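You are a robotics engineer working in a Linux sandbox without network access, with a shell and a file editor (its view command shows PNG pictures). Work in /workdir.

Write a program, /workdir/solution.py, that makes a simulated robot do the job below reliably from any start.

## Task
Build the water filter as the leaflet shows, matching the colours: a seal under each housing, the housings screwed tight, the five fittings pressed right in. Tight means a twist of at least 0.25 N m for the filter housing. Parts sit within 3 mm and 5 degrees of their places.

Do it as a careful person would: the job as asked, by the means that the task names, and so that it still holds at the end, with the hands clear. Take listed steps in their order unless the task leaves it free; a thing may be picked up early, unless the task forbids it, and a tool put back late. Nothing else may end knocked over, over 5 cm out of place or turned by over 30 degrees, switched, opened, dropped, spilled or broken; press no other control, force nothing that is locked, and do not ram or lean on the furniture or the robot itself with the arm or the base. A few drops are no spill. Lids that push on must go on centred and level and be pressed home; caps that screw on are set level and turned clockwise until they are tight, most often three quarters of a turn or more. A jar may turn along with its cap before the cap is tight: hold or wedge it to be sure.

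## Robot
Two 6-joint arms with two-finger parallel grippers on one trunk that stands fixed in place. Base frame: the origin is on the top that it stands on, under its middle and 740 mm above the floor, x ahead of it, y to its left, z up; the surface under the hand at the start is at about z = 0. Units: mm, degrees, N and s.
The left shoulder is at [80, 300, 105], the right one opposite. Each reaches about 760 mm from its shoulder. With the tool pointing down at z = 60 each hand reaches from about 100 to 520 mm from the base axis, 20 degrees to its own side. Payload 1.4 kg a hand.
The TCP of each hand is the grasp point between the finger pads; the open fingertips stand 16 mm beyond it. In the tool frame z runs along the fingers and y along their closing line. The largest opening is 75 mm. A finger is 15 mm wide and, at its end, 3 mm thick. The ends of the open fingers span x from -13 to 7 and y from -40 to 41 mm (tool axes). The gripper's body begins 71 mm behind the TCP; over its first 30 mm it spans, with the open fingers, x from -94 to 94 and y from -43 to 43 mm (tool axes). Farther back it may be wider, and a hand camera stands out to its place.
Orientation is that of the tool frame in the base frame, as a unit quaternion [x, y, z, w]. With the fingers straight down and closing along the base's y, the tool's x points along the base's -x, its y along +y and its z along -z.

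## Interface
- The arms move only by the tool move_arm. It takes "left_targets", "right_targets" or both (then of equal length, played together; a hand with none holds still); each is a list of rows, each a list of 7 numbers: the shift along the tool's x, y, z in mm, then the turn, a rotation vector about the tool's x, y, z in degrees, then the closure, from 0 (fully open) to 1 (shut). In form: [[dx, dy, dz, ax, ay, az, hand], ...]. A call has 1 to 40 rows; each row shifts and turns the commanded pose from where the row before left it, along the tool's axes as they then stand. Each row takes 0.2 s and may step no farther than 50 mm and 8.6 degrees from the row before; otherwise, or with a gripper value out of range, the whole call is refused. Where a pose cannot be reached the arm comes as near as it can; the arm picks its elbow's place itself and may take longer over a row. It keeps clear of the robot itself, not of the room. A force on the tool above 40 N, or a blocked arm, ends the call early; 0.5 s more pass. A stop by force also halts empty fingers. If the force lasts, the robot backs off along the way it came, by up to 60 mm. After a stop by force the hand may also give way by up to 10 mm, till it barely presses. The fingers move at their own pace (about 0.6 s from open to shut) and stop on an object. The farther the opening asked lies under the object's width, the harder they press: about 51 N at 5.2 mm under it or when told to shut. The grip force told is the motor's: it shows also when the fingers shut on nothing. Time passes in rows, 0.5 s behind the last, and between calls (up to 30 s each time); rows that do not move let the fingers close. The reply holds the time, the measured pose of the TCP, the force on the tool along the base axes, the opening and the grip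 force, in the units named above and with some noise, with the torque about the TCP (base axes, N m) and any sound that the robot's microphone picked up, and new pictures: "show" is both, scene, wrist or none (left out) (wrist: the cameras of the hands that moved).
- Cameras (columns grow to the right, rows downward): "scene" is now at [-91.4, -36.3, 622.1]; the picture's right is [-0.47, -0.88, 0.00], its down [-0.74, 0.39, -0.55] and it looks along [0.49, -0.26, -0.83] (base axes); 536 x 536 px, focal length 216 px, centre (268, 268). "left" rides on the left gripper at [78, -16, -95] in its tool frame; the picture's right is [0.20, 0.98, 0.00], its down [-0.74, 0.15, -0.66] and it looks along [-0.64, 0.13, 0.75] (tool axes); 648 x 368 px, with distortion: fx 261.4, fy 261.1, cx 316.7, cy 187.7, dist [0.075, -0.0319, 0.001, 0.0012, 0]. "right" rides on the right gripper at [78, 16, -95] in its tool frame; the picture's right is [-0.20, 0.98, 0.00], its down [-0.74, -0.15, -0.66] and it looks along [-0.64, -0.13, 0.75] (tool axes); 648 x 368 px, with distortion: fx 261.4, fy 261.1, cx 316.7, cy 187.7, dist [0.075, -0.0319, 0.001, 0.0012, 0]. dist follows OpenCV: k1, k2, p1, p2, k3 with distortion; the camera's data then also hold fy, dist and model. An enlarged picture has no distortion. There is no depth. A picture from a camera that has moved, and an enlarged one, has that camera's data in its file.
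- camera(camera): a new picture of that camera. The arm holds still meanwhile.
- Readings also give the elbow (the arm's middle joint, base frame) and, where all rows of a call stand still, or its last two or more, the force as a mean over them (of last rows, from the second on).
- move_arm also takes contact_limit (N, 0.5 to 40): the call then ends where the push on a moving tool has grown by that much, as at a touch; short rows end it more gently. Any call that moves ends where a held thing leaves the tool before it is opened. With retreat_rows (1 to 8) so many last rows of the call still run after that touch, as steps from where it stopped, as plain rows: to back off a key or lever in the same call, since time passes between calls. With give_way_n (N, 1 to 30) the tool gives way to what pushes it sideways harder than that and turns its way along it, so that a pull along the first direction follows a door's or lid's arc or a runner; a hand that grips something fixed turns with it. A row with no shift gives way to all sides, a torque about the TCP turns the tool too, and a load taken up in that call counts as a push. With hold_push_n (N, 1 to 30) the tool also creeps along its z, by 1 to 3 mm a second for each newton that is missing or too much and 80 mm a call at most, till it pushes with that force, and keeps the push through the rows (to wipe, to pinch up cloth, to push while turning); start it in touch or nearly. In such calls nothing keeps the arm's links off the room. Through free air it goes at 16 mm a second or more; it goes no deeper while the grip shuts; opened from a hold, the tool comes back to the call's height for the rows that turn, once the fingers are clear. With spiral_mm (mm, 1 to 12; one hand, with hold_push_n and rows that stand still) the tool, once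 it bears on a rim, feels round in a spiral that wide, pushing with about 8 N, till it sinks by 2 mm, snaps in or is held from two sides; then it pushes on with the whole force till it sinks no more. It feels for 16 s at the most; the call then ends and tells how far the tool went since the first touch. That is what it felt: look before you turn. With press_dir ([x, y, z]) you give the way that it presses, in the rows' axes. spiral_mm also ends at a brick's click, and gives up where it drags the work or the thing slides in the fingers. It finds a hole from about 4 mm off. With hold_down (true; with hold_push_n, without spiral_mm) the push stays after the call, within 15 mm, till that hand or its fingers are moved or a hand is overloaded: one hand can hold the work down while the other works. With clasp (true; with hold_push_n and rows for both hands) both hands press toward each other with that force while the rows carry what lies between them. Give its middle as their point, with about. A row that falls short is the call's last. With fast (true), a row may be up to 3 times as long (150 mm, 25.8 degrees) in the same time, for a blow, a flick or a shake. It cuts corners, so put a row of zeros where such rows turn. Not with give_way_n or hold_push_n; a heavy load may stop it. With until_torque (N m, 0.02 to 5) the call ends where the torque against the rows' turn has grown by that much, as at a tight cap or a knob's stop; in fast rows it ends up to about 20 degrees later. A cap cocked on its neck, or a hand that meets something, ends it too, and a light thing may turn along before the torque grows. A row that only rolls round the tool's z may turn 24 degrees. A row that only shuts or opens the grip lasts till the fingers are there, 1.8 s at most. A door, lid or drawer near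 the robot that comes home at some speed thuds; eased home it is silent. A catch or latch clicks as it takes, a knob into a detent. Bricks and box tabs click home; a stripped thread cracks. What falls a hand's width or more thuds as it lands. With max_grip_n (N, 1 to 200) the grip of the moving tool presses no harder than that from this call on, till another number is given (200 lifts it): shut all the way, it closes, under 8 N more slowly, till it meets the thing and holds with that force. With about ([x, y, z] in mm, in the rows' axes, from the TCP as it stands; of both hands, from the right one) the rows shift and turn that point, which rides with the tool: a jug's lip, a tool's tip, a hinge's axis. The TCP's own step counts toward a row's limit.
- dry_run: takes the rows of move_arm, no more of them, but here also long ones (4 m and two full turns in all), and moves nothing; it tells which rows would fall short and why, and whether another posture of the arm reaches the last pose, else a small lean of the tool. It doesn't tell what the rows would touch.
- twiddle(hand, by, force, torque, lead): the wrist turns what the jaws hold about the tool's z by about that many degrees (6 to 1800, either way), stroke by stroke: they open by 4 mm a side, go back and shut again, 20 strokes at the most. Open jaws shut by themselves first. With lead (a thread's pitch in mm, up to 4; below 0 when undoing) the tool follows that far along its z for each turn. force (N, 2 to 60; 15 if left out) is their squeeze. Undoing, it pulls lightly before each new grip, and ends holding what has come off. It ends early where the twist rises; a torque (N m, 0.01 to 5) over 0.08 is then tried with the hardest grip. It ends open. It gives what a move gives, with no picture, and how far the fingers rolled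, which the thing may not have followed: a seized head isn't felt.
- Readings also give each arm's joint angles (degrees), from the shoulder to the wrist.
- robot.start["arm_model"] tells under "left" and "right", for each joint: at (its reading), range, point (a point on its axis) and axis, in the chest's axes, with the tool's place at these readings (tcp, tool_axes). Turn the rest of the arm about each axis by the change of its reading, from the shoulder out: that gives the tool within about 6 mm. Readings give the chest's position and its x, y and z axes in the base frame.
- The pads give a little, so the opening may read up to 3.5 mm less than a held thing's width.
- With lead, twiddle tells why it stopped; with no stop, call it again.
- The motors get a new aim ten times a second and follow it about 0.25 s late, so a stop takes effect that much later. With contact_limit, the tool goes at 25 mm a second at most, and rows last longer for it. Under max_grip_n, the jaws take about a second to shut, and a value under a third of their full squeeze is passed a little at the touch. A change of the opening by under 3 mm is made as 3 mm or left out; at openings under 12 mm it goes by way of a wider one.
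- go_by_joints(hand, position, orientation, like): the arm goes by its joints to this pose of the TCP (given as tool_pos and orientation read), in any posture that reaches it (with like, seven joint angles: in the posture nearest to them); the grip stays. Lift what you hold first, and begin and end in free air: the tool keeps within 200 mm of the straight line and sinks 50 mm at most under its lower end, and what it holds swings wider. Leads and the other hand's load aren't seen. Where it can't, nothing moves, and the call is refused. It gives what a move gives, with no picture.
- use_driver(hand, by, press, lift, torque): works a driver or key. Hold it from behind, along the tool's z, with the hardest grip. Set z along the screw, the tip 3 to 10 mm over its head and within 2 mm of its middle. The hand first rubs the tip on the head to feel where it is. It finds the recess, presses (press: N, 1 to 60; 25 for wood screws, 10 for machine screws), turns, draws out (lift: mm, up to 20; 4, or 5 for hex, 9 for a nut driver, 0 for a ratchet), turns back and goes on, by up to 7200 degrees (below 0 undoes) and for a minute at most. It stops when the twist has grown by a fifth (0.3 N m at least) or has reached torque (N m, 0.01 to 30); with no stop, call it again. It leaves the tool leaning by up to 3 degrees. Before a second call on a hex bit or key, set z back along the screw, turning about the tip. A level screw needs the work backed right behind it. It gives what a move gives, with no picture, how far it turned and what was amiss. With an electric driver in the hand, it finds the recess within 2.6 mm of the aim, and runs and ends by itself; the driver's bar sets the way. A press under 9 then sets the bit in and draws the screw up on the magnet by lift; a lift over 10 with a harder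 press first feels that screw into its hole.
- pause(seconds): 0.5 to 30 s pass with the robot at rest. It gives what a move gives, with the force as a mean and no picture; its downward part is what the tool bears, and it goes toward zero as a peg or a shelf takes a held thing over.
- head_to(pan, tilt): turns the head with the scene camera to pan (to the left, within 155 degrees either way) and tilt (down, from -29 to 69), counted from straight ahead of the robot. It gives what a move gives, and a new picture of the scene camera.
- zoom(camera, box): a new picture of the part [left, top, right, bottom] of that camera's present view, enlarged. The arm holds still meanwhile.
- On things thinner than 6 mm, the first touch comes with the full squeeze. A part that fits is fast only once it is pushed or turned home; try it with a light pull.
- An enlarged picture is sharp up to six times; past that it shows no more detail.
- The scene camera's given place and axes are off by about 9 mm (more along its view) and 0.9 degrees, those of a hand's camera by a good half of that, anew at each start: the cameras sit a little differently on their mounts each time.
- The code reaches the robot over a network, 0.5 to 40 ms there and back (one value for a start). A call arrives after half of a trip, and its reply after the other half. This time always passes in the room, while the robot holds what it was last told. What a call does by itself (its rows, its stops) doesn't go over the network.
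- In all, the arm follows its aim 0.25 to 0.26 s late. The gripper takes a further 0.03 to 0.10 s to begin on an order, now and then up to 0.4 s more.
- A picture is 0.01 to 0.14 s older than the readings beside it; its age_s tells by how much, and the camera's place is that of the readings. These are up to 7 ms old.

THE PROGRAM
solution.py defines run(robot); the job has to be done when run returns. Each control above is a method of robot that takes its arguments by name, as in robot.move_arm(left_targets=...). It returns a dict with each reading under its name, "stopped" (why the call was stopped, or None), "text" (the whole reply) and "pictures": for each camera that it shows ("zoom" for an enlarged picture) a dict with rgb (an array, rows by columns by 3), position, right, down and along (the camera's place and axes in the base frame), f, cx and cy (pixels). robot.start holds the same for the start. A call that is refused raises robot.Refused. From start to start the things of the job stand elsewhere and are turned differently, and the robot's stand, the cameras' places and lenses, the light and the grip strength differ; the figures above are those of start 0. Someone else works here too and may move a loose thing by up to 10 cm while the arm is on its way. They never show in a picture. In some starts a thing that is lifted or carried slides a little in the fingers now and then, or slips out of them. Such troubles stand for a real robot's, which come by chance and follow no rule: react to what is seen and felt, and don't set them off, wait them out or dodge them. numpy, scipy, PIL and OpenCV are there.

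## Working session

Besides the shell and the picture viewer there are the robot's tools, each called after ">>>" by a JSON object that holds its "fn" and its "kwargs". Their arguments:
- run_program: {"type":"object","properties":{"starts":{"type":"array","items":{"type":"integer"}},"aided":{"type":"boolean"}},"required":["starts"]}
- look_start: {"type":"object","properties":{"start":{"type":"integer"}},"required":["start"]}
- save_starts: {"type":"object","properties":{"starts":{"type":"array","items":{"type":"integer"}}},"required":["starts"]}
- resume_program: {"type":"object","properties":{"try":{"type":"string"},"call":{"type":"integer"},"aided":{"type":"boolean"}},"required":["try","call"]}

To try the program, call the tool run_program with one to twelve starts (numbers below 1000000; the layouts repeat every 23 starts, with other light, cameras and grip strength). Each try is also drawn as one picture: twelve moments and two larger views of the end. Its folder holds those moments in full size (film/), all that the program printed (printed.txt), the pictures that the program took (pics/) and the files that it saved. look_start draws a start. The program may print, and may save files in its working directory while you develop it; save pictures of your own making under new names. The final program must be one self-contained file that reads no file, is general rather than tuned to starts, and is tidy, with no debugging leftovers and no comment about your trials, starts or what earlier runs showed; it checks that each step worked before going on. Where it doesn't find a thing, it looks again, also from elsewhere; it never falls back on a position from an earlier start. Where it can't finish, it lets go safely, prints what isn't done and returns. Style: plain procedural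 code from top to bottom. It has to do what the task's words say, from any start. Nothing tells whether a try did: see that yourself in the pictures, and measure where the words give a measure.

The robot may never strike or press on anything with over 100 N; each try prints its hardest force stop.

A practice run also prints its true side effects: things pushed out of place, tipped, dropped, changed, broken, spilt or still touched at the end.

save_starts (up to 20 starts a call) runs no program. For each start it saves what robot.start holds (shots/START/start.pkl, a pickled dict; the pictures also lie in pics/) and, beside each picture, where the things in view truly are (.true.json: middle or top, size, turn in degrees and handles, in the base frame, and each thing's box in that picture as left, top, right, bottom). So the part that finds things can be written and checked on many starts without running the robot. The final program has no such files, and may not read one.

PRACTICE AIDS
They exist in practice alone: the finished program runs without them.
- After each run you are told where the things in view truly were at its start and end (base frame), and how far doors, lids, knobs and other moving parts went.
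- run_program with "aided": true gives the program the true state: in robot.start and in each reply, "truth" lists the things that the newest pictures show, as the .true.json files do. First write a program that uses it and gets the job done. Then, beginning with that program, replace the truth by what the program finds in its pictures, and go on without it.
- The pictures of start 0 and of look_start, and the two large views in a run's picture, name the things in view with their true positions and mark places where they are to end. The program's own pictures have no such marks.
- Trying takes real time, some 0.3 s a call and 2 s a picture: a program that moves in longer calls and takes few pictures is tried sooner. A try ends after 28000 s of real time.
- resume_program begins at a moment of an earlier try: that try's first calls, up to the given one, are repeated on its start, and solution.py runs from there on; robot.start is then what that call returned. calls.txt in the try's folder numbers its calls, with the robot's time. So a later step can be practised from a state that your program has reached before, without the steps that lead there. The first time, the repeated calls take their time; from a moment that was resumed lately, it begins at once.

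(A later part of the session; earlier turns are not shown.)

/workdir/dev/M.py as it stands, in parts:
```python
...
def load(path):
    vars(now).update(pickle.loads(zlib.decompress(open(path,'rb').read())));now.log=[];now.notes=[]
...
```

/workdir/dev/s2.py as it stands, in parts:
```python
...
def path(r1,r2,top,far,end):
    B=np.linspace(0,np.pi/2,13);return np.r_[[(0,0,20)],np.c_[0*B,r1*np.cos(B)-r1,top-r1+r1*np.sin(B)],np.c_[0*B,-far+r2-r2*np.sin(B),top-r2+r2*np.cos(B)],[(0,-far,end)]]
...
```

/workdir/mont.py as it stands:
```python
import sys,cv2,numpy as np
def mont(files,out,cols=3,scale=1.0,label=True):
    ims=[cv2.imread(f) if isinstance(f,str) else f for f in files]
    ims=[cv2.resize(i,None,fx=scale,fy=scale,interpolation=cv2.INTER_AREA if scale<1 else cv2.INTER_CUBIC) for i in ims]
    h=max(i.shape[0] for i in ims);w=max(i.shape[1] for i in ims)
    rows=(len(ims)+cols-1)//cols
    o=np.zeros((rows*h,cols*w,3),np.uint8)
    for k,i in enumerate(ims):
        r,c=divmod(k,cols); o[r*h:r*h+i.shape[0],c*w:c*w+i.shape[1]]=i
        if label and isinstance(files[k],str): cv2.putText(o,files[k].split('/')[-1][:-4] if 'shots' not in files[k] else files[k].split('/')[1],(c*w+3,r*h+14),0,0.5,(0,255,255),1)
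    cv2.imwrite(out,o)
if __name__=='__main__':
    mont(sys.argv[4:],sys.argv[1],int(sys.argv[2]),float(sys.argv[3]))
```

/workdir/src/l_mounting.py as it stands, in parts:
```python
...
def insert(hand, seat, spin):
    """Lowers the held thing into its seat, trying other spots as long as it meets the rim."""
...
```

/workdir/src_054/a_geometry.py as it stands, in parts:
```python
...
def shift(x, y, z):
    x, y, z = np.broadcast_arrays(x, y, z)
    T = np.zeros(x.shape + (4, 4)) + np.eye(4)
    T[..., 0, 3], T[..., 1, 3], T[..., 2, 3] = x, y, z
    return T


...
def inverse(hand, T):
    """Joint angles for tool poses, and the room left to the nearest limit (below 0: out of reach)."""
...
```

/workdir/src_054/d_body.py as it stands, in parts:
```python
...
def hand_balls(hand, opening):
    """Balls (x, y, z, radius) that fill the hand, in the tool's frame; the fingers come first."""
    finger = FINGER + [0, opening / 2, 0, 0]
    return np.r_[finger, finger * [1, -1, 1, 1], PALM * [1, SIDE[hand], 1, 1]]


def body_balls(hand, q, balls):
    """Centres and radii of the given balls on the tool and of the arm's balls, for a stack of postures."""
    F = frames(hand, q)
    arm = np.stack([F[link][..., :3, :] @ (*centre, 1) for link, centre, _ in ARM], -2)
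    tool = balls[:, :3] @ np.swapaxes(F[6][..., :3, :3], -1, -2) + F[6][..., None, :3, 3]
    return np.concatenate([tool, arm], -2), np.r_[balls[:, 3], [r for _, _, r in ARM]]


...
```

```bash
cd /workdir && cat src/z_run.py src/h_calibrate.py src/k_handling.py
```

```text
# ---------------------------------------------------------------- the job

def recover():
    """Notes the approach that failed, gets both hands clear and finds out whether they still hold anything."""
    now.failures.append(now.goal)
    for hand, arm in now.arms.items():
        if size(arm.q - PARK) > .15:
            if arm.held:
                attempt(check_hold, hand)
            elif arm.closure == 1:
                attempt(grip, hand, min(arm.opening + 12, 75))
            attempt(withdraw, hand)


def complete(seat):
    """Does what is left to do at a seat."""
    if not seat.sits:
        mount(seat)
    if seat.kind == 'housing' and not seat.tight:
        tighten(seat)
    if seat.kind in SOCKETS and not seat.snapped:
        press(seat)
    if not SHAPES[seat.kind]['round']:
        align(seat)


def plan_job():
    """The seats in the leaflet's order; of the necks, the one farthest from the arms comes first."""
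    necks = sorted(NECKS, key=lambda colour: -min(size((now.base @ NECKS[colour])[:2, 3] - (60, y)) for y in (-300, 300)))
    fittings = [seat_for(kind, SOCKETS[kind][1]) for kind in ('bung', 'gauge', 'elbow', 'spout', 'knob')]
    now.seats = [seat_for(kind or colour, colour) for kind in ('seal', None, 'housing') for colour in necks] + fittings
    now.seats += [seat for seat in fittings if not SHAPES[seat.kind]['round']]  # a last look at which way they point


def build():
    while now.seats:
        setbacks = 0
        while not attempt(complete, now.seats[0]):
            recover()
            setbacks += 1
            require(len(now.log) < 1600, 'too long')  #dbg
            require(setbacks < 20, f'giving up on the {now.seats[0].kind}')
        seat = now.seats[0]  #dbg
        now.seats, now.failures = now.seats[1:], []
        checkpoint('done ' + seat.kind)  #dbg


def prepare():
    survey()
    calibrate()
    search(8)
    plan_job()
    checkpoint('prepared')  #dbg


def run(robot):
    wake(robot)
    if attempt(prepare):
        attempt(build)
        for seat in now.seats:
            print(f'Not done: the {seat.kind} at the {seat.colour} seat')
    else:
        print('Not done: nothing has been built')
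    if holder():
        attempt(lay_down, holder(), now.seats[0])
    for hand in SIDE:
        attempt(park, hand)


# ---------------------------------------------------------------- finding out where the hands truly are

def sight_base(p, unsure):
    """The base's pose in a hand picture, in the camera's frame, with its score and information."""
    m, view = WHOLE_BASE, inv(p['pose'])
    spread = np.array([3, 3, 3, .6, .6, .6]) * unsure
    T, score, info = track(m, view @ now.base, p, [8, 5, 3, 2, 1.2], belief(now.base, m['centre'], spread))
    if score < .5:
        guesses = [S for _, S in detect('base', p, apply(now.base, m['anchor']), 130, m['rests'], play=(8, 8))[:1]]
        for S in guesses + [now.base @ turn(2, a) @ shift(13, 0, 0) @ turn(2, -a) for a in np.arange(7) * 2 * np.pi / 7]:
            again = track(m, view @ S, p, [9, 5, 3, 2, 1.2], belief(S, m['centre'], spread * [9, 9, 1, 1, 1, 9]))
            if again[1] > score + .05:
                T, score, info = again
    now.notes.append(('fit', len(now.log), 'base', T, score))  #dbg
    return T, score, info


def sight_rack(p, T):
    """The same for the rack, which is thought to stand at the pose T."""
    m = SHAPES['rack']
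    fits = [track(m, inv(p['pose']) @ S, p, [12, 8, 5, 3, 2, 1], belief(S, m['centre'], (15, 15, 6, 1, 1, 4)))
            for S in T @ shift(*np.mgrid[-8:9:16, -8:9:16, -6:1:6].reshape(3, -1))]
    now.notes.append(('fit', len(now.log), 'rack', *max(fits, key=lambda fit: fit[1])[:2]))  #dbg
    return max(fits, key=lambda fit: fit[1])


def fit_arms(sightings, marks):
    """Fits the models of both arms, and the poses of the landmarks, to all sightings of these; gives the poses."""
    spread = np.r_[MODEL_SPREAD, MODEL_SPREAD, [12, 12, .5, .001, .001, 1.2 * DEG] * len(marks)]

    def placed(v):
        return marks @ twist(v[..., 48:].reshape(v.shape[:-1] + (-1, 6)))

    def misses(x):
        v, out = x * spread, [x]
        for k, hand in enumerate(SIDE):
            if sightings[hand]:
                mark, read, way, seen, weight = (np.array(column) for column in zip(*sightings[hand]))
                model = MODEL + v[..., None, 24 * k:24 * k + 24]
                camera = forward(hand, read + misreading(hand, read, way, model)) @ now.arms[hand].told_eye @ twist(model[..., 18:])
                miss = untwist(inv(camera @ seen) @ placed(v)[..., mark, :, :])
                out.append((weight @ miss[..., None]).reshape(x.shape[:-1] + (-1,)))
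        return np.concatenate(out, -1)

    fit = least_squares(misses, 0 * spread, lambda x: (misses(x + 1e-4 * np.eye(len(x))) - misses(x)).T / 1e-4,
                        loss='soft_l1', f_scale=2, max_nfev=25)
    v = fit.x * spread
    for k, (hand, arm) in enumerate(now.arms.items()):
        arm.model = MODEL + v[24 * k:24 * k + 24]
        arm.eye = arm.told_eye @ twist(arm.model[18:])
        arm.q = arm.read + misreading(hand, arm.read, arm.went, arm.model)
        arm.tool = forward(hand, arm.q)
    now.notes.append(('arms', fit.cost, v, fit.fun[len(v):], {hand: list(it) for hand, it in sightings.items()}, marks))  #dbg
    return [levelled(T) for T in placed(v)]


def tour(hand, spot, ranges):
    """Postures that differ as much as can be and show a spot, from the first of the ranges (distance, gap) that has enough."""
    choice = np.zeros((0, 6))
    for far, gap in ranges:
        if len(choice) < 40:
            choice = np.r_[choice, viewpoints(hand, spot, far - 110, far, 50 * DEG, gap)]
    visited = [np.median(choice, 0) if len(choice) else PARK]
    for k in range(min(12, len(choice))):
        apart = np.min([size((choice - q) * [3, 1.5, 1.5, 1, 1, .7]) for q in visited], 0)
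        visited.append(choice[(apart - .25 * size(choice - now.arms[hand].q)).argmax() if k else apart.argmin()])
        yield visited[-1]


def calibrate():
    """Looks at the base and the rack from many postures of each arm; what the scene camera placed follows the base's correction."""
    racks, sightings = things_of('rack'), {hand: [] for hand in SIDE}
    marks = found = np.array([now.base] + [levelled(rack.pose) for rack in racks])
    tours = [(8, ((270, 60), (380, 60), (270, 45), (380, 45), (520, 60), (270, 30))), (12, ((270, 60), (270, 40)))]
    for hand, arm in now.arms.items():
        seen = sightings[hand]
        for mark, (enough, ranges) in enumerate(tours[:len(marks)]):
            for q in tour(hand, apply(found[mark], (0, 0, 35)), ranges):
                if len(seen) < enough and len(seen) >= 4 * mark and attempt(travel, hand, q):
                    p = look(hand)
                    T, score, info = sight_rack(p, found[mark]) if mark else sight_base(p, 6 if len(seen) < 3 else 2)
                    print('  mark', len(now.log), hand, mark, f'{score:.2f}', untwist(inv(found[mark]) @ p['pose'] @ T) * [1, 1, 1, 57, 57, 57])  #dbg
                    if score > .5 + .1 * mark:
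                        doubt = 2 * np.linalg.inv(info + 1e-6 * np.eye(6)) + np.diag([.5] * 3 + [.1 * DEG] * 3) ** 2
                        seen.append((mark, arm.read, arm.went, T, np.linalg.cholesky(np.linalg.inv(doubt)).T))
                        found = fit_arms(sightings, marks)
                        now.base = found[0]
        arm.usable = len(seen) >= 4
        print('calibrated', hand, len(now.log), len(seen), [n[1] for n in now.notes if n[0] == 'arms'][-1:])  #dbg
    correction = now.base @ inv(marks[0])
    now.scene['pose'] = correction @ now.scene['pose']
    for thing in now.things:
        thing.pose = correction @ thing.pose
    map_room(now.scene)
    if any(sighting[0] for seen in sightings.values() for sighting in seen):
        print('rack', untwist(inv(racks[0].pose) @ found[1]) * [1, 1, 1, 57, 57, 57])  #dbg
        racks[0].pose = found[1]


# ---------------------------------------------------------------- picking things up and laying them down

GRIP_FORCE = {'seal': 14, 'yellow': 30, 'black': 30, 'orange': 30, 'housing': 40}


def reach(plan, leniency):
    """Brings the open hand in front of the thing and looks at it from there; gives the tool's pose for the grip, if that still suits."""
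    hand, thing, grasp = plan.hand, plan.thing, plan.grasp
    cost = rate_picks(hand, thing, thing.pose, [grasp])[:, 0]
    tool = spun(thing.kind, thing.pose)[cost.argmin()] @ grasp.tool
    approach = inverse(hand, tool @ shift(*grasp.back))[0]
    travel(hand, approach, grasp.opening)
    if not relocate(hand, thing) or now.stale or thing.doubtful:
        return None
    tools = spun(thing.kind, thing.pose) @ grasp.tool
    change = size(untwist(inv(tool) @ tools) * [1, 1, 1, 35, 35, 35])
    again = np.where(change < 15, rate_picks(hand, thing, thing.pose, [grasp], 3)[:, 0], np.inf)
    again[change < 2.5] = cost.min()
    if again.min() > 1.3 * cost.min() + leniency:
        return None
    if size(now.arms[hand].q - approach) > .1:
        travel(hand, inverse(hand, tools[again.argmin()] @ shift(*grasp.back))[0])
    tool = tools[again.argmin()]
    return raised(tool, thing.error + max(.5 - lowest(tool, hand_balls(hand, grasp.opening)), 0) * (thing.kind != 'seal'))


def draw_out(hand):
    """Draws the spout out of the rack, leaning it to the rack's middle so that it does not jam; tells whether the rack stayed."""
    arm, rack = now.arms[hand], things_of('rack')[0]
    start, (foot, axis) = arm.tool, (arm.tool @ arm.in_hand)[:3, [3, 2]].T
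    for lean in (4.5, 8, 2, 11):
        tilt = np.cross(axis, UP + lean * DEG * unit((rack.pose[:3, 3] - foot) * [1, 1, 0]))
        tool = shift(*foot) @ twist([0, 0, 0, *tilt]) @ shift(*-foot) @ start
        drive(hand, line(hand, raised(tool, 3)), 4)
        drive(hand, line(hand, raised(tool, LIFT)), 6)
        p = observe(hand, rack)
        _, T = max((settle('rack', raised(rack.pose, height), p, [12, 8, 5, 3, 2, 1], (15, 15, play, play / 2, play / 2, 8))
                    for height, play in ((0, 1), (0, 10), (18, 10))), key=lambda fit: fit[0])
        print('  drawn', len(now.log), lean, f'{_:.2f}', apply(T, (*RACK_HOLES[0][:2], 0)))  #dbg
        if apply(T, (*RACK_HOLES[0][:2], 0))[2] < 10:
            return True
        drive(hand, line(hand, start), 6)
    return False


def lift(hand, tool):
    """Lifts the gripped thing, and puts it back if something heavy comes with it; tells whether it came alone."""
    drive(hand, line(hand, raised(tool, LIFT)), 10)
    alone = now.arms[hand].force[2] > -9
    if not alone:
        drive(hand, line(hand, tool), 8)
    return alone


def advance(hand, tool):
    drive(hand, line(hand, tool), 8, still=2)
    if short_of(hand, tool) > 2.8 and learn_sag(hand, inverse(hand, tool)[0], .6):
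        drive(hand, line(hand, tool), 8, still=2)


def pick(plan, tool):
    """Grips the thing, lifts it and checks that it came along."""
    hand, thing, grasp = plan.hand, plan.thing, plan.grasp
    arm = now.arms[hand]
    thing.trouble[hand] += 2
    pinpoint(hand, tool @ shift(*grasp.back * .8), tool, (0, 0, 0), 1.5)
    attempt(advance, hand, tool)
    print('  at', len(now.log), (inv(tool) @ arm.tool)[:3, 3], arm.force)  #dbg
    if arm.lost or short_of(hand, tool) > (15 if grasp.odd and size(arm.force) < 7 else 7):
        print(f'Something is in the way to the {thing.kind}')
    else:
        if thing.kind == 'seal' and not grasp.odd:
            drive(hand, line(hand, raised(tool, -2.5)), 5, press=3.5 * (thing.pose[2, 2] > .985), still=2)
        grip(hand, 0, GRIP_FORCE.get(thing.kind, 55))
    print('  grip', len(now.log), arm.opening, grasp.width, (inv(tool) @ arm.tool)[:3, 3], arm.force)  #dbg
    as_planned = abs(arm.opening - grasp.width) < 7
    if arm.closure < 1 or arm.opening < 3 or not (as_planned or grasp.odd):
        grip(hand, grasp.opening)
        drive(hand, line(hand, tool @ shift(*grasp.back)), 12)
        require(False, f'the fingers missed the {thing.kind}')
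    in_hand = twist(untwist(inv(arm.tool) @ tool) * [1, 0, 1, 0, 1, 0]) @ inv(grasp.tool)
    arm.held, arm.in_hand, arm.grasp, arm.width = thing, in_hand, grasp, arm.opening if as_planned else np.inf
    arm.doubts = 2 if grasp.odd else -2 * (thing.kind == 'spout')
    racked, source, thing.pose = in_rack(thing), thing.pose, None
    if not (draw_out(hand) if racked else lift(hand, tool)):
        let_go(hand)
        require(False, f'the {thing.kind} is stuck')
    if not observe(hand)['held']:
        if arm.opening > 3:
            drive(hand, line(hand, tool), 8)
            let_go(hand)
        arm.held, thing.pose = None, source
        relocate(hand, thing)
        require(False, f'the {thing.kind} did not come along')
    arm.width = arm.opening
    thing.trouble[hand] -= 2


def check_hold(hand):
    """Notices a thing that has left the fingers."""
    arm = now.arms[hand]
    thing = arm.held
    if not observe(hand)['held']:
        forget(thing, arm.tool[:3, 3] * [1, 1, 0])
        arm.held = None
        require(False, f'the {thing.kind} has slipped out')


def present_grasp(hand):
    arm = now.arms[hand]
    return SimpleNamespace(**dict(vars(arm.grasp), tool=inv(arm.in_hand), width=max(arm.opening, 4.7)))


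def let_go(hand):
    """Opens the fingers as far as there is room, and backs off."""
    arm = now.arms[hand]
    thing, tool, solids = arm.held, arm.tool, obstacles(hand)
    thing.pose, arm.held = tool @ arm.in_hand, None
    openings = np.minimum(max(arm.opening, 5) + np.array([11, 16, 21]), 75)
    roomy = [opening for opening in openings if clearance(hand, arm.q[None], hand_balls(hand, opening), solids).min() > 5]
    grip(hand, max(roomy, default=openings[0]))
    drive(hand, line(hand, tool @ shift(*arm.grasp.back)), 10)
    return thing


def lay_down(hand, seat):
    """Lays the held thing where it can be gripped anew for its seat; failing that, as it hangs from the fingers."""
    arm = now.arms[hand]
    kind, options = arm.held.kind, [(hand, [present_grasp(hand)], np.zeros(1))]
    plan = plan_relay(arm.held, seat, options, RELAY_COST + 2, SHAPES[kind]['rests'][:2])
    if not plan or plan.cost > 2 * HANGING_COST:
        plan = plan_relay(arm.held, seat, options, 50, [hanging(kind, present_grasp(hand))[1]]) or plan
    require(plan, f'there is no room to lay the {kind} down')
    print('  LAY', len(now.log), f'{plan.cost:.1f}', plan.place[:3, 3], plan.place[:3, 2])  #dbg
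    travel(hand, inverse(hand, raised(plan.place, LIFT) @ inv(arm.in_hand))[0])
    check_hold(hand)
    tool = plan.place @ inv(arm.in_hand)
    room = min(apply(plan.place, SHAPES[kind]['corners'])[:, 2].min() + 1.5, lowest(tool, hand_balls(hand, arm.grasp.opening)) - .5)
    drive(hand, line(hand, raised(tool, -room)), 7, still=2)
    thing = let_go(hand)
    thing.pose, thing.relays = plan.place, thing.relays + 1
    relocate(hand, thing)


def on_base(thing):
    return (abs(apply(inv(now.base), middle(thing))[:2]) < (135, 68)).all()


def fetch(kind, seat):
    """Picks up a loose thing of this kind, one that has dropped onto the base or else the handiest; gives the plan for it."""
    for leniency in (4, 8, 14, 22, 32, 45):
        review(overview(picture(order('camera', camera='scene')['pictures']['scene'], 'scene')))
        if now.stale:
            rescan()
            search(5)
        if all(thing.seat for thing in things_of(kind)):
            search(12)
        for thing in things_of(kind):
            if thing.doubtful:
                look_into(thing)
        loose = [thing for thing in things_of(kind) if not thing.seat]
        require(not seat.thing, f'the {kind} has dropped into its seat')
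        require(loose, f'no {kind} is to be found')
        plan = plan_fetch([thing for thing in loose if on_base(thing)] or loose, seat)
        require(plan, f'the {kind} cannot be reached')
        print('PLAN', len(now.log), kind, f'{plan.cost:.1f}', plan.hand, middle(plan.thing), 'relay' * (plan.place is not None), 'odd' * plan.grasp.odd, inv(plan.grasp.tool)[:3, 2], inv(plan.grasp.tool)[:3, 3], plan.grasp.back)  #dbg
        tool = reach(plan, leniency)
        if tool is not None:
            pick(plan, tool)
            return plan
    require(False, f'the {kind} does not keep still')
```

```bash
cd /workdir && ls runs/054_start80 | head -30; grep -ril "leant" runs/054_start80 | head; sed -n 55,64p runs/054_start80/calls.txt | cut -c1-300; grep -n "" runs/054_start80/trace.txt | sed -n 1,60p | cut -c1-200
```

```text
calls.txt
film
film.png
log.pkl
pics
printed.txt
solution.py
state_104.pkl
state_113.pkl
state_123.pkl
state_134.pkl
state_147.pkl
state_157.pkl
state_169.pkl
state_179.pkl
state_191.pkl
state_209.pkl
state_223.pkl
state_315.pkl
state_326.pkl
state_340.pkl
state_433.pkl
state_478.pkl
state_493.pkl
state_583.pkl
state_611.pkl
state_624.pkl
state_63.pkl
state_634.pkl
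state_647.pkl
runs/054_start80/log.pkl
55 137.7 s camera
56 145.4 s move_arm
57 145.5 s camera
58 148.4 s move_arm
59 148.5 s camera
60 157.8 s move_arm
61 158.6 s go_by_joints
62 161.4 s move_arm
63 161.4 s camera
64 166.0 s camera
1:  found 12 rack 0.86 [ 390.3 -342.9   11.1] [0. 0. 1.]
2:  found 12 board 0.74 [ 437.  -110.8    2.3] [ 0. -0.  1.]
3:  found 12 seal 0.76 [ 439.2 -198.2   18.1] [ 0. -0.  1.]
4:  found 12 seal 0.69 [ 437.5 -110.7   18.5] [-0.  0.  1.]
5:  found 12 seal 0.66 [437.2 -23.4  18.5] [-0.  0.  1.]
6:  found 12 yellow 0.75 [ 157.2 -150.9   47.4] [-0.  0.  1.]
7:  found 12 orange 0.77 [517.5 -65.8  47.4] [-0.  0.  1.]
8:  found 12 housing 0.85 [379.2 115.9  28.3] [-0.3  0.9 -0. ]
9:  found 12 housing 0.79 [272.3 146.4  52.7] [ 0. -0.  1.]
10:  ends 12 0.01 bottom [272.3 146.4  52.7]
11:  found 12 housing 0.57 [124.2  62.7  27.8] [-0.4 -0.9  0. ]
12:  found 12 black 0.83 [475.7  89.1  47.2] [-0. -0.  1.]
13:  found 12 knob 0.85 [ 575.5 -400.2   14.9] [-0.6 -0.8 -0. ]
14:  found 12 bung 0.94 [ 513.5 -191.6   10.5] [-0.7 -0.7  0. ]
15:  found 12 elbow 0.75 [ 403.4 -429.2    8.9] [ 0.6 -0.8 -0. ]
16:  found 12 gauge 0.69 [ 517.1 -284.3   18.3] [ 0. -0.  1.]
17:  found 12 spout 0.71 [ 305.  -373.3   32.5] [-0.1  0.   1. ]
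18:  mark 14 right 0 0.81 [16.7 19.9 -6.8  1.2 -1.6  2.6]
19:  mark 16 right 0 0.79 [ 1.5  9.6 -5.3  1.3  1.4 -0.6]
20:  mark 18 right 0 0.79 [ 2.3  5.6  0.2 -0.2  0.5 -0.4]
21:  mark 20 right 0 0.70 [-0.5  0.6 -0.6 -0.7  0.6 -0.2]
22:  mark 22 right 0 0.75 [-0.4 -0.6 -2.   0.1  0.3 -0.2]
23:  mark 24 right 0 0.76 [ 0.3 -0.5  0.6  0.7 -0.3 -0.1]
24:  mark 26 right 0 0.75 [ 0.5  1.5 -1.   0.3  0.  -0.2]
25:  mark 28 right 0 0.76 [-0.5 -0.2 -0.9  0.2  0.1 -0.1]
26:  mark 30 right 1 0.91 [-13.    5.4  -0.7  -0.3   0.5  -0.6]
27:  mark 32 right 1 0.91 [ 1.7  1.8 -0.6 -1.3  0.2 -0.2]
28:  mark 34 right 1 0.70 [-1.7 -0.9 -0.3 -0.4  0.4  0.1]
29:  mark 36 right 1 0.93 [ 0.1  0.1 -0.2 -0.3  0.3  0.2]
30:calibrated right 36 12 [np.float64(26.00770118033192)]
31:  mark 39 left 0 0.81 [-4.6 11.4  3.4  1.   2.1  2.6]
32:  mark 41 left 0 0.81 [-11.5   3.7  10.    0.5   1.1  -0.3]
33:  mark 43 left 0 0.81 [ 1.2 -1.5 -1.3  0.7  0.6 -0.1]
34:  mark 45 left 0 0.79 [0.2 0.1 0.1 0.2 0.1 0.3]
35:  mark 47 left 0 0.81 [-0.5 -1.8 -0.5 -0.2  0.   0.3]
36:  mark 49 left 0 0.84 [ 0.2 -0.2 -1.8  0.1  0.5 -0. ]
37:  mark 51 left 0 0.79 [ 0.7  0.3 -0.3  0.8  0.5 -0.3]
38:  mark 53 left 0 0.79 [-0.4  0.7 -1.   0.3  0.6 -0.2]
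39:  mark 55 left 1 0.83 [ 2.   4.8 -0.  -0.6  0.   0.2]
40:  mark 57 left 1 0.90 [-0.1  2.1  1.3 -0.2  0.5  0.2]
41:  mark 59 left 1 0.72 [12.   0.3 -0.4 -0.5  0.5 -0.1]
42:STOP 60  [-6.   4.8 -0.1] [ -43.8   71.   -67.3   42.   -63.  -100. ] [ 0.4  2.5 -0.9  0.5 -1.1 -1.4]
43:Setback: the left arm was stopped in row 40 (left hand): the arm was blocked (upper arm on something outside)
44:   at 60 ['travel', 'drive', 'send']
45:  mark 63 left 1 0.82 [-2.3  1.7 -6.9  0.2  0.6  0. ]
46:calibrated left 63 12 [np.float64(98.10868076799822)]
47:rack [ 1.7  1.3  0.4  0.1 -0.   0.3]
48:== 63 prepared cpu 32 t 161
49:PLAN 64 seal -0.0 right [ 420.5 -182.    18.1]   [-0.  0. -1.] [  0. -26.  18.] [  0   0 -28]
50:  seen 69 seal 0.83 0.99 [ 417.6 -180.3   19.2] [-3.   1.7  1.1] [0. 0. 1.] 1.3
51:  at 71 [ 0.6  1.1 -0.6] [-0.4  0.3  0.7]
52:  grip 73 4.9 4.7 [ 0.5 -2.1  3.2] [-0.7  0.1  6.6]
53:  held 75 0.63 [ 1.7  0.7 -0.1] 1.6 4.9
54:SEAT 75 seal 0.6 300
55:== 75 held seal cpu 33 t 189
56:  held 77 0.56 [-0.6  0.1 -0.3] 0.1 4.9
57:  off 77 base 0.77 [-0.5  1.2  0.7] [ 0.8 -1.2 32.6] [ 0.1 -0.3] [0.8 1.7 2. ]
58:  held 79 0.59 [-0.2  0.1 -0.4] 0.2 4.9
59:  off 79 base 0.79 [-0.6  1.   0.8] [-0.4  0.1 23.4] [-0.  -0.2] [0.  0.6 1.7]
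60:  held 82 0.63 [ 1.2 -0.2 -0.1] 0.9 4.9
```

```bash
cd /workdir && cat src/f_motion.py; sed -n 60,160p src/a_geometry.py
```

```text
# ---------------------------------------------------------------- moving the soft arms

FRICTION = np.radians([.3, .6, .5, .65, .45, .4])  # how far each joint stays behind its aim
STIFFNESS = np.array([80, 80, 80, 10, 10, 10.])  # N m for each radian
# How the true joints differ from their readings: offset, bending under load and play; then the camera's own error.
MODEL = np.r_[np.zeros(6), np.radians([0, .06, .08, .45, .7, .7, -.1, -.05, 0, 0, -.04, -.04]), np.zeros(6)]
MODEL_SPREAD = np.r_[np.radians([2] * 6 + [.01, .08, .1, .3, .3, .4] + [.08] * 6), 3, 3, 3, np.radians([.4] * 3)]


def pose_of(reply, hand):
    T = shift(*reply[hand + '_tool_pos'])
    T[:3, :3] = Rotation.from_quat(reply[hand + '_orientation']).as_matrix()
    return T


def misreading(hand, q, way, model):
    return model[..., :6] + model[..., 6:12] * gravity_load(hand, q) + model[..., 12:18] * way


def spring(hand, q, point):
    """How far each joint's aim has to lie beyond q for each newton of downward push at a point."""
    return -jacobian(hand, q, point)[..., 2] / STIFFNESS


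def take_readings(reply):
    for hand, arm in now.arms.items():
        if hand + '_tool_pos' in reply:
            read = inverse(hand, pose_of(reply, hand))[0]
            arm.went = np.where(abs(read - arm.read) > .2 * DEG, arm.way, arm.went)
            arm.read, arm.q = read, read + misreading(hand, read, arm.went, arm.model)
            arm.tool, arm.opening = forward(hand, arm.q), reply[hand + '_opening']
            arm.force, arm.torque = np.array(reply[hand + '_ft_force']), np.array(reply[hand + '_wrist_torque'])


def order(name, **args):
    reply = getattr(now.robot, name)(**args)
    now.log.append((name, args, {k: v for k, v in reply.items() if k != 'pictures'}))  #dbg
    take_readings(reply)
    return reply


def wake(robot):
    vars(now).update(robot=robot, arms={}, things=[], hints=[], fields=[], seats=[], failures=[], tints={}, wall=-900, stale=False,
                     goal=('right', np.eye(4)))
    now.log, now.notes = [], []  #dbg
    for hand in SIDE:
        T = pose_of(robot.start, hand)
        pictures = robot.start['pictures']
        raw = pictures[hand] if hand in pictures else robot.camera(camera=hand)['pictures'][hand]
        q, eye = inverse(hand, T)[0], inv(T) @ camera_pose(raw)
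        now.arms[hand] = SimpleNamespace(read=q, aim=q, sag=np.zeros(6), way=np.zeros(6), went=np.zeros(6), closure=0.,
                                         model=MODEL, told_eye=eye, eye=eye, held=None, in_hand=None, lost=False)
    take_readings(robot.start)


def rows_for(hand, aims, pace):
    """Rows that take the commanded pose through the aims, about pace mm at a time, starting and ending gently."""
    fine = [now.arms[hand].aim]
    for aim in aims:
        fine += list(between(fine[-1], aim, pace))
    fine = np.array(fine)
    steps = np.unique(np.r_[np.arange(len(fine)), np.array([.35, len(fine) - 1.35])[:2 * (pace > 15)]])
    poses = forward(hand, np.stack([np.interp(steps, np.arange(len(fine)), joint) for joint in fine.T], -1))
    rows = []
    for a, b in zip(poses, poses[1:]):
        step = untwist(inv(a) @ b)
        count = int(max(size(step[:3]) / 48, size(step[3:]) / (8.3 * DEG))) + 1
        for k in range(count):
            rows.append([*step[:3] @ twist(step * k / count)[:3, :3] / count, *step[3:] / DEG / count])
    return rows


def send(hand, rows, **options):
    """Plays rows and gives the reply. After a stop the commanded poses are no longer known and are taken from the readings."""
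    closure = now.arms[hand].closure
    for k in range(0, len(rows), 40):
        reply = order('move_arm', **{hand + '_targets': [[*map(float, row), closure] for row in rows[k:k + 40]]}, **options)
        print('STOP', len(now.log), reply['text'][-400:-150] if not reply['stopped'] else '', now.arms[hand].force, now.arms[hand].aim / DEG, (now.arms[hand].aim - now.arms[hand].read) / DEG) if reply['stopped'] or 'out of reach' in reply['text'] else 0  #dbg
        if reply['stopped']:
            for arm in now.arms.values():
                arm.aim, arm.lost = arm.read, True
            require(False, f"the {hand} arm was {reply['stopped'].split(';')[0]}")
        if 'out of reach' in reply['text']:
            now.arms[hand].aim, now.arms[hand].lost = now.arms[hand].read, True
            resync(hand)
            require(False, f'the {hand} arm could not reach a place')
    return reply


def resync(hand):
    """Gives the arm, in free air, a commanded pose that is known exactly."""
    arm = now.arms[hand]
    T = forward(hand, arm.read)
    try:
        order('go_by_joints', hand=hand, position=T[:3, 3].tolist(), orientation=Rotation.from_matrix(T[:3, :3]).as_quat().tolist())
    except now.robot.Refused:
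        return
    arm.aim, arm.sag, arm.lost = inverse(hand, T)[0], np.zeros(6), False


def drive(hand, postures, pace=40, press=0, still=1, **options):
    """Takes the true arm through the postures, with its sag and friction allowed for, pushing down with press newtons."""
    arm, aims = now.arms[hand], []
    point = (0, 0, 12) if arm.held is None else arm.in_hand[:3, 3]
    for before, q, force in zip([arm.q, *postures], postures, np.broadcast_to(press, len(postures))):
        arm.way = np.where(abs(q - before) > .12 * DEG, np.sign(q - before), arm.way)
        push = force * spring(hand, q, apply(forward(hand, q), point))
        aim = q - misreading(hand, q, arm.way, arm.model) + arm.sag + FRICTION * arm.way + push
        aims.append(np.clip(aim, LOW + DEG, HIGH - DEG))
    rows = rows_for(hand, aims, pace) + [[0] * 6] * still
    arm.aim = aims[-1]
    return send(hand, rows, **options)


def short_of(hand, goal):
    return size(now.arms[hand].tool[:3, 3] - goal[:3, 3])


def learn_sag(hand, q, gain):
    """Adds what the arm is short of q to its allowance for sag; False where it is held up by something."""
    arm = now.arms[hand]
    free = short_of(hand, forward(hand, q)) < 9 and size(arm.force) < 9
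    if free:
        arm.sag = np.clip(arm.sag + gain * (q - arm.q), -1.2 * DEG, 1.2 * DEG)
    return free


def pinpoint(hand, goal, onward, point, tolerance):
    """Brings a point of the tool closely to its place, with each joint last moving as it will on the way onward."""
    arm = now.arms[hand]
    q, further = inverse(hand, np.array([goal, onward]))[0]
    way = np.where(abs(further - q) > .15 * DEG, np.sign(further - q), np.where(arm.way, arm.way, 1))
    run_up = q - way * np.radians([.8, .8, .8, 1.2, 1.2, 1.2]) - (further - q) * 6 / size(onward[:3, 3] - goal[:3, 3])
    for _ in range(4):
        drive(hand, [run_up, (run_up + q) / 2, q], 9, still=2)
        miss = size((apply(arm.tool, point) - apply(goal, point)) * [1, 1, .4])
        if not learn_sag(hand, q, .7) or miss < tolerance:
            break


def line(hand, goal):
    """The postures along a straight move of the tool."""
    start = now.arms[hand].tool
    move = untwist(inv(start) @ goal)
    count = int(max(size(move[:3]), size(move[3:]) * 200) / 6) + 1
    q, room = inverse(hand, start @ twist(np.linspace(0, 1, count + 1)[1:, None] * move))
    require(room.min() > -4 * DEG, 'a place is out of reach')
    return q


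def carried(hand):
    """The balls of the hand as it is now, with points on what it holds."""
    arm = now.arms[hand]
    balls = hand_balls(hand, max(arm.opening, 75 * (1 - arm.closure)))
    if arm.held is None:
        return balls
    points = apply(arm.in_hand, SHAPES[arm.held.kind]['dots'])
    return np.r_[balls, np.c_[points, np.ones(len(points))]]


def grip(hand, opening, force=200):
    now.arms[hand].closure = float(np.clip(1 - opening / 75, 0, 1))
    send(hand, [[0] * 6], max_grip_n=force)


def withdraw(hand):
    """Goes gently back and up till the hand is in free air."""
    arm = now.arms[hand]
    path = way_out(hand, arm.q, carried(hand), obstacles(hand))
    if len(path) > 1:
        drive(hand, path[1:], 12)
    if arm.lost:
        resync(hand)


def travel(hand, goal, opening=None):
    """Goes to a posture round all obstacles, with the other arm parked; the fingers change their opening once they are clear."""
    arm = now.arms[hand]
    if goal is not PARK:
        park(other_hand(hand))
        now.goal = hand, forward(hand, goal)
    reopen = opening is not None and abs(opening - 75 * (1 - arm.closure)) > 2
    if arm.lost or reopen:
        withdraw(hand)
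    if reopen:
        grip(hand, opening)
    arm.sag = arm.sag / 2
    path = route(hand, arm.q, goal, carried(hand), obstacles(hand))
    require(path is not None, 'there is no clear way')
    drive(hand, path)
    if size((arm.q - goal) * SWEEP) > 11 and size(arm.force) < 7:
        print('  drift', len(now.log), (arm.q - goal) / DEG)  #dbg
        resync(hand)
        drive(hand, [goal], 12)
    arm.lost = short_of(hand, forward(hand, goal)) > 14
    print('  travel', len(now.log), f'{short_of(hand, forward(hand, goal)):.1f}', arm.force) if short_of(hand, forward(hand, goal)) > 7 else 0  #dbg
    require(not arm.lost, f'the {hand} hand did not get to its place')


def park(hand):
    if size(now.arms[hand].q - PARK) > .15:
        travel(hand, PARK)


def look(hand):
    """A picture from the hand's camera, with the fingers entered as hiding what lies behind them."""
    arm = now.arms[hand]
    raw = order('camera', camera=hand)['pictures'][hand]
    p = picture(raw, hand)
    p['pose'] = arm.tool @ arm.eye
    faces = apply(inv(arm.eye), hand_faces(arm.opening))
    p['screens'].append(screen(p, faces))
    for uv in pixel(p, faces[faces[..., 2].min(1) > 5]):
        cv2.fillConvexPoly(p['known'], np.round(uv).astype(np.int32), 1)
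    p['known'] &= p['label'] == COLOURS.index('black')
    now.notes.append(('look', hand, len(now.log), p['pose'], arm.eye, arm.opening, arm.held and arm.held.kind, arm.in_hand, dict(raw, rgb=0)))  #dbg
    return p
    T = np.zeros(angle.shape + (4, 4)) + np.eye(4)
    T[..., i, i] = T[..., j, j] = np.cos(angle)
    T[..., j, i] = np.sin(angle)
    T[..., i, j] = -T[..., j, i]
    return T


def inv(T):
    S = np.zeros_like(T) + np.eye(4)
    S[..., :3, :3] = np.swapaxes(T[..., :3, :3], -1, -2)
    S[..., :3, 3:] = -S[..., :3, :3] @ T[..., :3, 3:]
    return S


def apply(T, points):
    return np.asarray(points, float) @ T[:3, :3].T + T[:3, 3]


def twist(v):
    """The pose made of a shift v[:3] and a rotation vector v[3:]."""
    v = np.array(v, float)
    T = shift(v[..., 0], v[..., 1], v[..., 2])
    T[..., :3, :3] = Rotation.from_rotvec(v[..., 3:].reshape(-1, 3)).as_matrix().reshape(v.shape[:-1] + (3, 3))
    return T


def untwist(T):
    w = Rotation.from_matrix(T[..., :3, :3].reshape(-1, 3, 3)).as_rotvec().reshape(T.shape[:-2] + (3,))
    return np.concatenate([T[..., :3, 3], w], -1)


def levelled(T):
    """The nearest pose that stands flat on the table."""
    return shift(T[0, 3], T[1, 3], 0) @ turn(2, np.arctan2(T[1, 0], T[0, 0]))


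def raised(T, height):
    return shift(0, 0, height) @ T


# ---------------------------------------------------------------- the arms

SIDE = {'right': 1, 'left': -1}
AXES = [2, 1, 1, 1, 2, 0]
LINKS = [shift(0, 0, 0), shift(20, 0, 105), shift(0, 0, 264), shift(245, 0, 60), shift(74, 0, 0), shift(0, 0, 0)]
TOOL = shift(166.3, 0, -44) @ turn(1, 90 * DEG)
LOW = np.radians([-140, -88, -88, -88, -88, -118])
HIGH = np.radians([140, 118, 85, 88, 88, 118])
MASSES = [(1, 1.5, (0, 0, 130)), (2, 1., (120, 0, 50)), (3, .45, (50, 0, 30)), (4, .4, (20, 0, 0)), (5, .7, (80, 0, -20))]
PARK = np.radians([0, -30, -20, 50, 0, 0])


def frames(hand, q):
    """The frames of the six joints and of the tool."""
    T, out = shift(60, -300 * SIDE[hand], 0), []
    for i in range(6):
        T = T @ LINKS[i] @ turn(AXES[i], q[..., i])
        out.append(T)
    return out + [T @ TOOL]


def forward(hand, q):
    return frames(hand, q)[6]


def inverse(hand, T):
    """Joint angles for tool poses, and the room left to the nearest limit (below 0: out of reach)."""
    x, y, z = T[..., :3, 0], T[..., :3, 1], T[..., :3, 2]
    wrist = T[..., :3, 3] - 166.3 * z - 44 * x - [60, -300 * SIDE[hand], 105]
    q1 = np.arctan2(wrist[..., 1], wrist[..., 0])
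    c, s = np.cos(q1), np.sin(q1)
    q5 = np.arcsin(np.clip(z[..., 1] * c - z[..., 0] * s, -1, 1))
    pitch = np.arctan2(-z[..., 2], z[..., 0] * c + z[..., 1] * s)
    radius = size(wrist[..., :2])
    out, high = radius - 20 - 74 * np.cos(pitch), wrist[..., 2] + 74 * np.sin(pitch)
    span, fore = np.hypot(out, high), np.hypot(245, 60)
    at_shoulder = (264 ** 2 + span ** 2 - fore ** 2) / (2 * 264 * span)
    at_elbow = (264 ** 2 + fore ** 2 - span ** 2) / (2 * 264 * fore)
    q2 = np.arctan2(out, high) - np.arccos(np.clip(at_shoulder, -1, 1))
    q3 = np.pi / 2 - np.arccos(np.clip(at_elbow, -1, 1)) + np.arctan2(60, 245)
    top = np.stack([np.sin(pitch) * c, np.sin(pitch) * s, np.cos(pitch)], -1)
    q6 = np.arctan2((y * top).sum(-1), -(x * top).sum(-1))
    q = np.stack([q1, q2, q3, wrap(pitch - q2 - q3), q5, q6], -1)
    room = np.minimum(np.minimum(q - LOW, HIGH - q).min(-1), (radius - 50) / 300)
    return q, np.where(abs(at_shoulder) > 1, -1, np.minimum(room, 78 * DEG - abs(q5)))


def jacobian(hand, q, point):
    """How a point on the tool (m) and the tool's turn (rad) follow each joint; a row for each joint."""
    F = frames(hand, q)
    axes = np.stack([F[i][..., :3, AXES[i]] for i in range(6)], -2)
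    arms = np.stack([point - F[i][..., :3, 3] for i in range(6)], -2)
    return np.concatenate([np.cross(axes, arms) / 1000, axes], -1)


def gravity_load(hand, q):
    """The torque of the arm's own weight on each joint, in N m."""
    F, load = frames(hand, q), np.zeros(q.shape)
    for link, mass, centre in MASSES:
        load[..., :link + 1] -= 9.81 * mass * jacobian(hand, q, F[link][..., :3, :] @ (*centre, 1))[..., :link + 1, 2]
    return load
```

```bash
cd /workdir && ls runs/054_start80/film runs/054_start80/pics | head -50; cat runs/054_start80/printed.txt | head; python - <<'E'
import pickle
log=pickle.load(open('runs/054_start80/log.pkl','rb'))
print(type(log), len(log))
L=log[0] if isinstance(log,tuple) else log
if isinstance(L,dict): print(L.keys())
E
```

```text
runs/054_start80/film:
00_0s.png
01_55s.png
02_125s.png
03_249s.png
04_357s.png
05_515s.png
06_698s.png
07_873s.png
08_1034s.png
09_1292s.png
10_1480s.png
11_1689s.png

runs/054_start80/pics:
000_left.json
000_left.png
000_right.json
000_right.png
000_scene.json
000_scene.png
007_scene.json
007_scene.png
008_scene.json
008_scene.png
009_zoom.json
009_zoom.png
010_zoom.json
010_zoom.png
011_zoom.json
011_zoom.png
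012_zoom.json
012_zoom.png
013_zoom.json
013_zoom.png
014_zoom.json
014_zoom.png
017_right.json
017_right.png
020_right.json
020_right.png
022_right.json
022_right.png
025_right.json
025_right.png
028_right.json
028_right.png
030_right.json
030_right.png
033_right.json
the left arm was stopped in row 40 (left hand): the arm was blocked (upper arm on something outside)
 calls 802 cpu 152
<class 'tuple'> 2
```

```bash
cd /workdir && cat > solution.py <<'E'
def run(robot):
    print(robot.start['text'])
    robot.head_to(pan=35, tilt=52)
    robot.zoom(camera='scene', box=[170,170,370,370])
    print(robot.pause(seconds=1)['text'])
E
sed -n 60,66p runs/054_start80/calls.txt; head -3 runs/054_start80/calls.txt
```

```text
60 157.8 s move_arm
61 158.6 s go_by_joints
62 161.4 s move_arm
63 161.4 s camera
64 166.0 s camera
65 171.5 s move_arm
66 172.2 s go_by_joints
1 0.8 s go_by_joints
2 5.9 s move_arm
3 6.7 s go_by_joints
```

>>> {"fn": "resume_program", "kwargs": {"try": "054_start80", "call": 60}}

```text
start 80: the program ran to its end; ended at 161 s after 3 calls; force stops 0; side effects: wf housing1 is still touched; picture: runs/055_start80/film.png
truly, at the start (base frame, mm): filter base middle [273.0, -119.0, 27.0], turned 86.0 degrees; seal ring middle [421.0, -11.0, 19.0], turned 90.0 degrees; sediment cartridge middle [141.0, -137.0, 48.0], turned -39.0 degrees; seal ring middle [421.0, -98.0, 19.0], turned 90.0 degrees; carbon cartridge middle [461.0, 101.0, 48.0], turned 177.0 degrees; seal ring middle [421.0, -185.0, 19.0], turned 90.0 degrees; resin cartridge middle [501.0, -54.0, 48.0], turned 35.0 degrees; filter housing middle [109.0, 77.0, 28.0], turned 64.0 degrees; filter housing middle [257.0, 160.0, 53.0], turned 115.0 degrees;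 filter housing middle [365.0, 129.0, 28.0], turned 110.0 degrees; inlet elbow middle [392.0, -412.0, 8.0], turned 39.0 degrees; pressure gauge middle [500.0, -272.0, 19.0], turned -32.0 degrees; drain bung middle [498.0, -179.0, 11.0], turned 47.0 degrees; tap knob middle [559.0, -389.0, 15.0], turned 50.0 degrees; swan spout middle [258.0, -360.0, 75.0], turned -90.0 degrees; pilot nozzle middle [398.0, 300.0, 38.0], turned 90.0 degrees
truly, at the end (base frame, mm): filter base middle [273.0, -119.0, 27.0], turned 86.0 degrees; seal ring middle [421.0, -11.0, 19.0], turned 90.0 degrees; sediment cartridge middle [141.0, -137.0, 48.0], turned -39.0 degrees; seal ring middle [421.0, -98.0, 19.0], turned 90.0 degrees; carbon cartridge middle [461.0, 101.0, 48.0], turned 177.0 degrees; seal ring middle [421.0, -185.0, 19.0], turned 90.0 degrees; resin cartridge middle [501.0, -54.0, 48.0], turned 35.0 degrees; filter housing middle [109.0, 77.0, 28.0], turned 64.0 degrees; filter housing middle [257.0, 160.0, 53.0], turned 115.0 degrees; filter housing middle [365.0, 129.0, 28.0], turned 110.0 degrees; inlet elbow middle [392.0, -412.0, 8.0], turned 39.0 degrees; pressure gauge middle [500.0, -272.0, 19.0], turned -32.0 degrees; drain bung middle [498.0, -179.0, 11.0], turned 47.0 degrees; tap knob middle [559.0, -389.0, 15.0], turned 50.0 degrees; swan spout middle [258.0, -360.0, 75.0], turned -90.0 degrees; fittings block middle [373.0, -330.0, 12.0], turned -90.0 degrees
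time_s: 157.8
left_tool_pos: [373.2, -238.4, 178.5]
left_orientation: [-0.18, 0.794, -0.471, -0.34]
left_ft_force: [-6.6, 4.5, -0.9]
left_wrist_torque: [-0.08, -0.04, -0.01]
left_opening: 74.9
left_grip_force: 0.1
left_joint angles: [44.2, 69.1, 0.0, 22.6, 42.0, 28.0, 98.5]
left_elbow: [250.9, 114.0, 199.0]
right_tool_pos: [298.6, -296.5, 517.3]
right_orientation: [-0.025, 0.703, -0.001, 0.711]
right_ft_force: [0.4, 0.2, -0.6]
right_wrist_torque: [0.0, 0.03, -0.03]
right_opening: 74.9
right_grip_force: 0.1
right_joint angles: [-0.5, -30.5, 0.0, 70.6, 49.3, 87.5, -2.1]
right_elbow: [-54.0, -299.1, 332.9]
left joints allow a turn about the tool's z of: [0.0, -20.0]
the left upper arm leant on something, up to 25 N
chest position: [-0.0, -0.0, 104.9]
chest axes: [[1.0, 0.0, 0.0001], [0.0, 1.0, 0.0001], [-0.0001, -0.0001, 1.0]]
head pan, tilt: [-15.1, 55.9]
stops so far: 1
stopped in row 40 (left hand): the arm was blocked (upper arm on something outside); the commanded pose is now the measured one
time_s: 161.0
left_tool_pos: [373.1, -238.9, 178.6]
left_orientation: [-0.178, 0.794, -0.471, -0.34]
left_ft_force: [2.7, -1.3, 0.5]
left_mean force: [1.37, -1.36, 0.41]
left_wrist_torque: [-0.02, -0.02, 0.01]
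left_opening: 74.9
left_grip_force: 0.1
left_joint angles: [44.3, 69.5, 0.0, 21.7, 42.4, 28.1, 98.5]
left_elbow: [251.0, 113.1, 197.9]
right_tool_pos: [298.6, -296.5, 517.3]
right_orientation: [-0.026, 0.703, -0.001, 0.711]
right_ft_force: [0.3, -0.9, 0.6]
right_mean force: [0.08, 0.45, 0.01]
right_wrist_torque: [0.03, 0.05, 0.0]
right_opening: 74.9
right_grip_force: 0.1
right_joint angles: [-0.5, -30.5, 0.0, 70.6, 49.3, 87.5, -2.1]
right_elbow: [-54.0, -299.1, 332.9]
chest position: [-0.0, -0.0, 104.9]
chest axes: [[1.0, 0.0, 0.0], [0.0, 1.0, 0.0], [0.0, 0.0, 1.0]]
head pan, tilt: [35.0, 51.9]
stops so far: 1
```

```bash
cd /workdir && cp src_054/../runs/054_start80/solution.py solution.py; ls runs/055_start80/pics | tail -5; python - <<'E'
from PIL import Image
import glob
f=sorted(glob.glob('runs/055_start80/pics/*.png'))[-2:]
ims=[Image.open(x).convert('RGB') for x in f]
W=sum(i.width for i in ims); im=Image.new('RGB',(W,max(i.height for i in ims)))
x=0
for i in ims: im.paste(i,(x,0)); x+=i.width
im.save('/tmp/a.png')
E
```

```text
079_scene.json
079_scene.png
080_zoom.json
080_zoom.png
```

View /tmp/a.png

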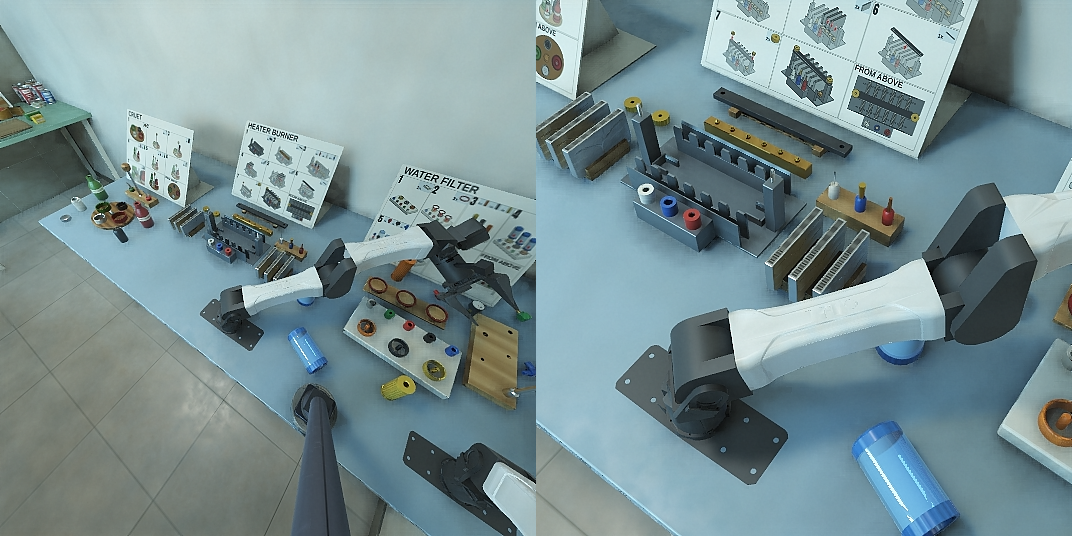

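```bash
cd /workdir && cat runs/055_start80/pics/080_zoom.json; python - <<'E'
import sys, json, numpy as np, cv2
sys.path.insert(0,'dev')
from M import *
j=json.load(open('runs/055_start80/pics/080_zoom.json'))
im=cv2.imread('runs/055_start80/pics/080_zoom.png')
im=cv2.resize(im,None,fx=2,fy=2,interpolation=cv2.INTER_CUBIC)
print(j)
pos=np.array(j['position']); R=np.array([j['right'],j['down'],j['along']])
def px(P):
    c=(np.array(P)-pos)@R.T
    return (2*(j['f']*c[...,0]/c[...,2]+j['cx'])), (2*(j['f']*c[...,1]/c[...,2]+j['cy'])), 2*j['f']/c[...,2]
T=shift(373.1,-238.9,178.6); T[:3,:3]=Rotation.from_quat([-0.178,0.794,-0.471,-0.34]).as_matrix()
q=inverse('left',T)[0]; print(q/DEG)
c,r=body_balls('left',q,hand_balls('left',75)[:1])
for P,rr in zip(c[1:],r[1:]):
    u,v,s=px(P); cv2.circle(im,(int(u),int(v)),int(s*rr),(0,0,255),1); print(P.round(),rr)
for z in (0,106):
    a=np.linspace(0,6.3,40); u,v,s=px(np.c_[257+28*np.cos(a),160+28*np.sin(a),0*a+z])
    cv2.polylines(im,[np.int32(np.c_[u,v])],False,(0,255,0),1)
cv2.imwrite('/tmp/a.png',im[300:1000,100:1072])
E
```

```text
{"position": [-91.9, 47.6, 628.6], "right": [0.5729, -0.8196, 0.0], "down": [-0.645, -0.4508, -0.617], "along": [0.5057, 0.3535, -0.787], "f": 610.8, "cx": 262.6, "cy": 262.6, "age_s": 0.025}{'position': [-91.9, 47.6, 628.6], 'right': [0.5729, -0.8196, 0.0], 'down': [-0.645, -0.4508, -0.617], 'along': [0.5057, 0.3535, -0.787], 'f': 610.8, 'cx': 262.6, 'cy': 262.6, 'age_s': 0.025}
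[-44.28  69.85 -69.06  42.87 -61.94 -98.36]
[ 74. 286. 105.] 45.0
[111. 250. 124.] 39.0
[145. 217. 141.] 39.0
[178. 184. 158.] 39.0
[212. 152. 176.] 39.0
[252. 113. 196.] 52.0
[277.  88. 240.] 52.0
[320.  46. 255.] 35.0
[356.  11. 254.] 35.0
[392. -24. 253.] 35.0
[428. -59. 253.] 44.0
[468. -98. 261.] 36.0
[ 496. -125.  245.] 42.0
```

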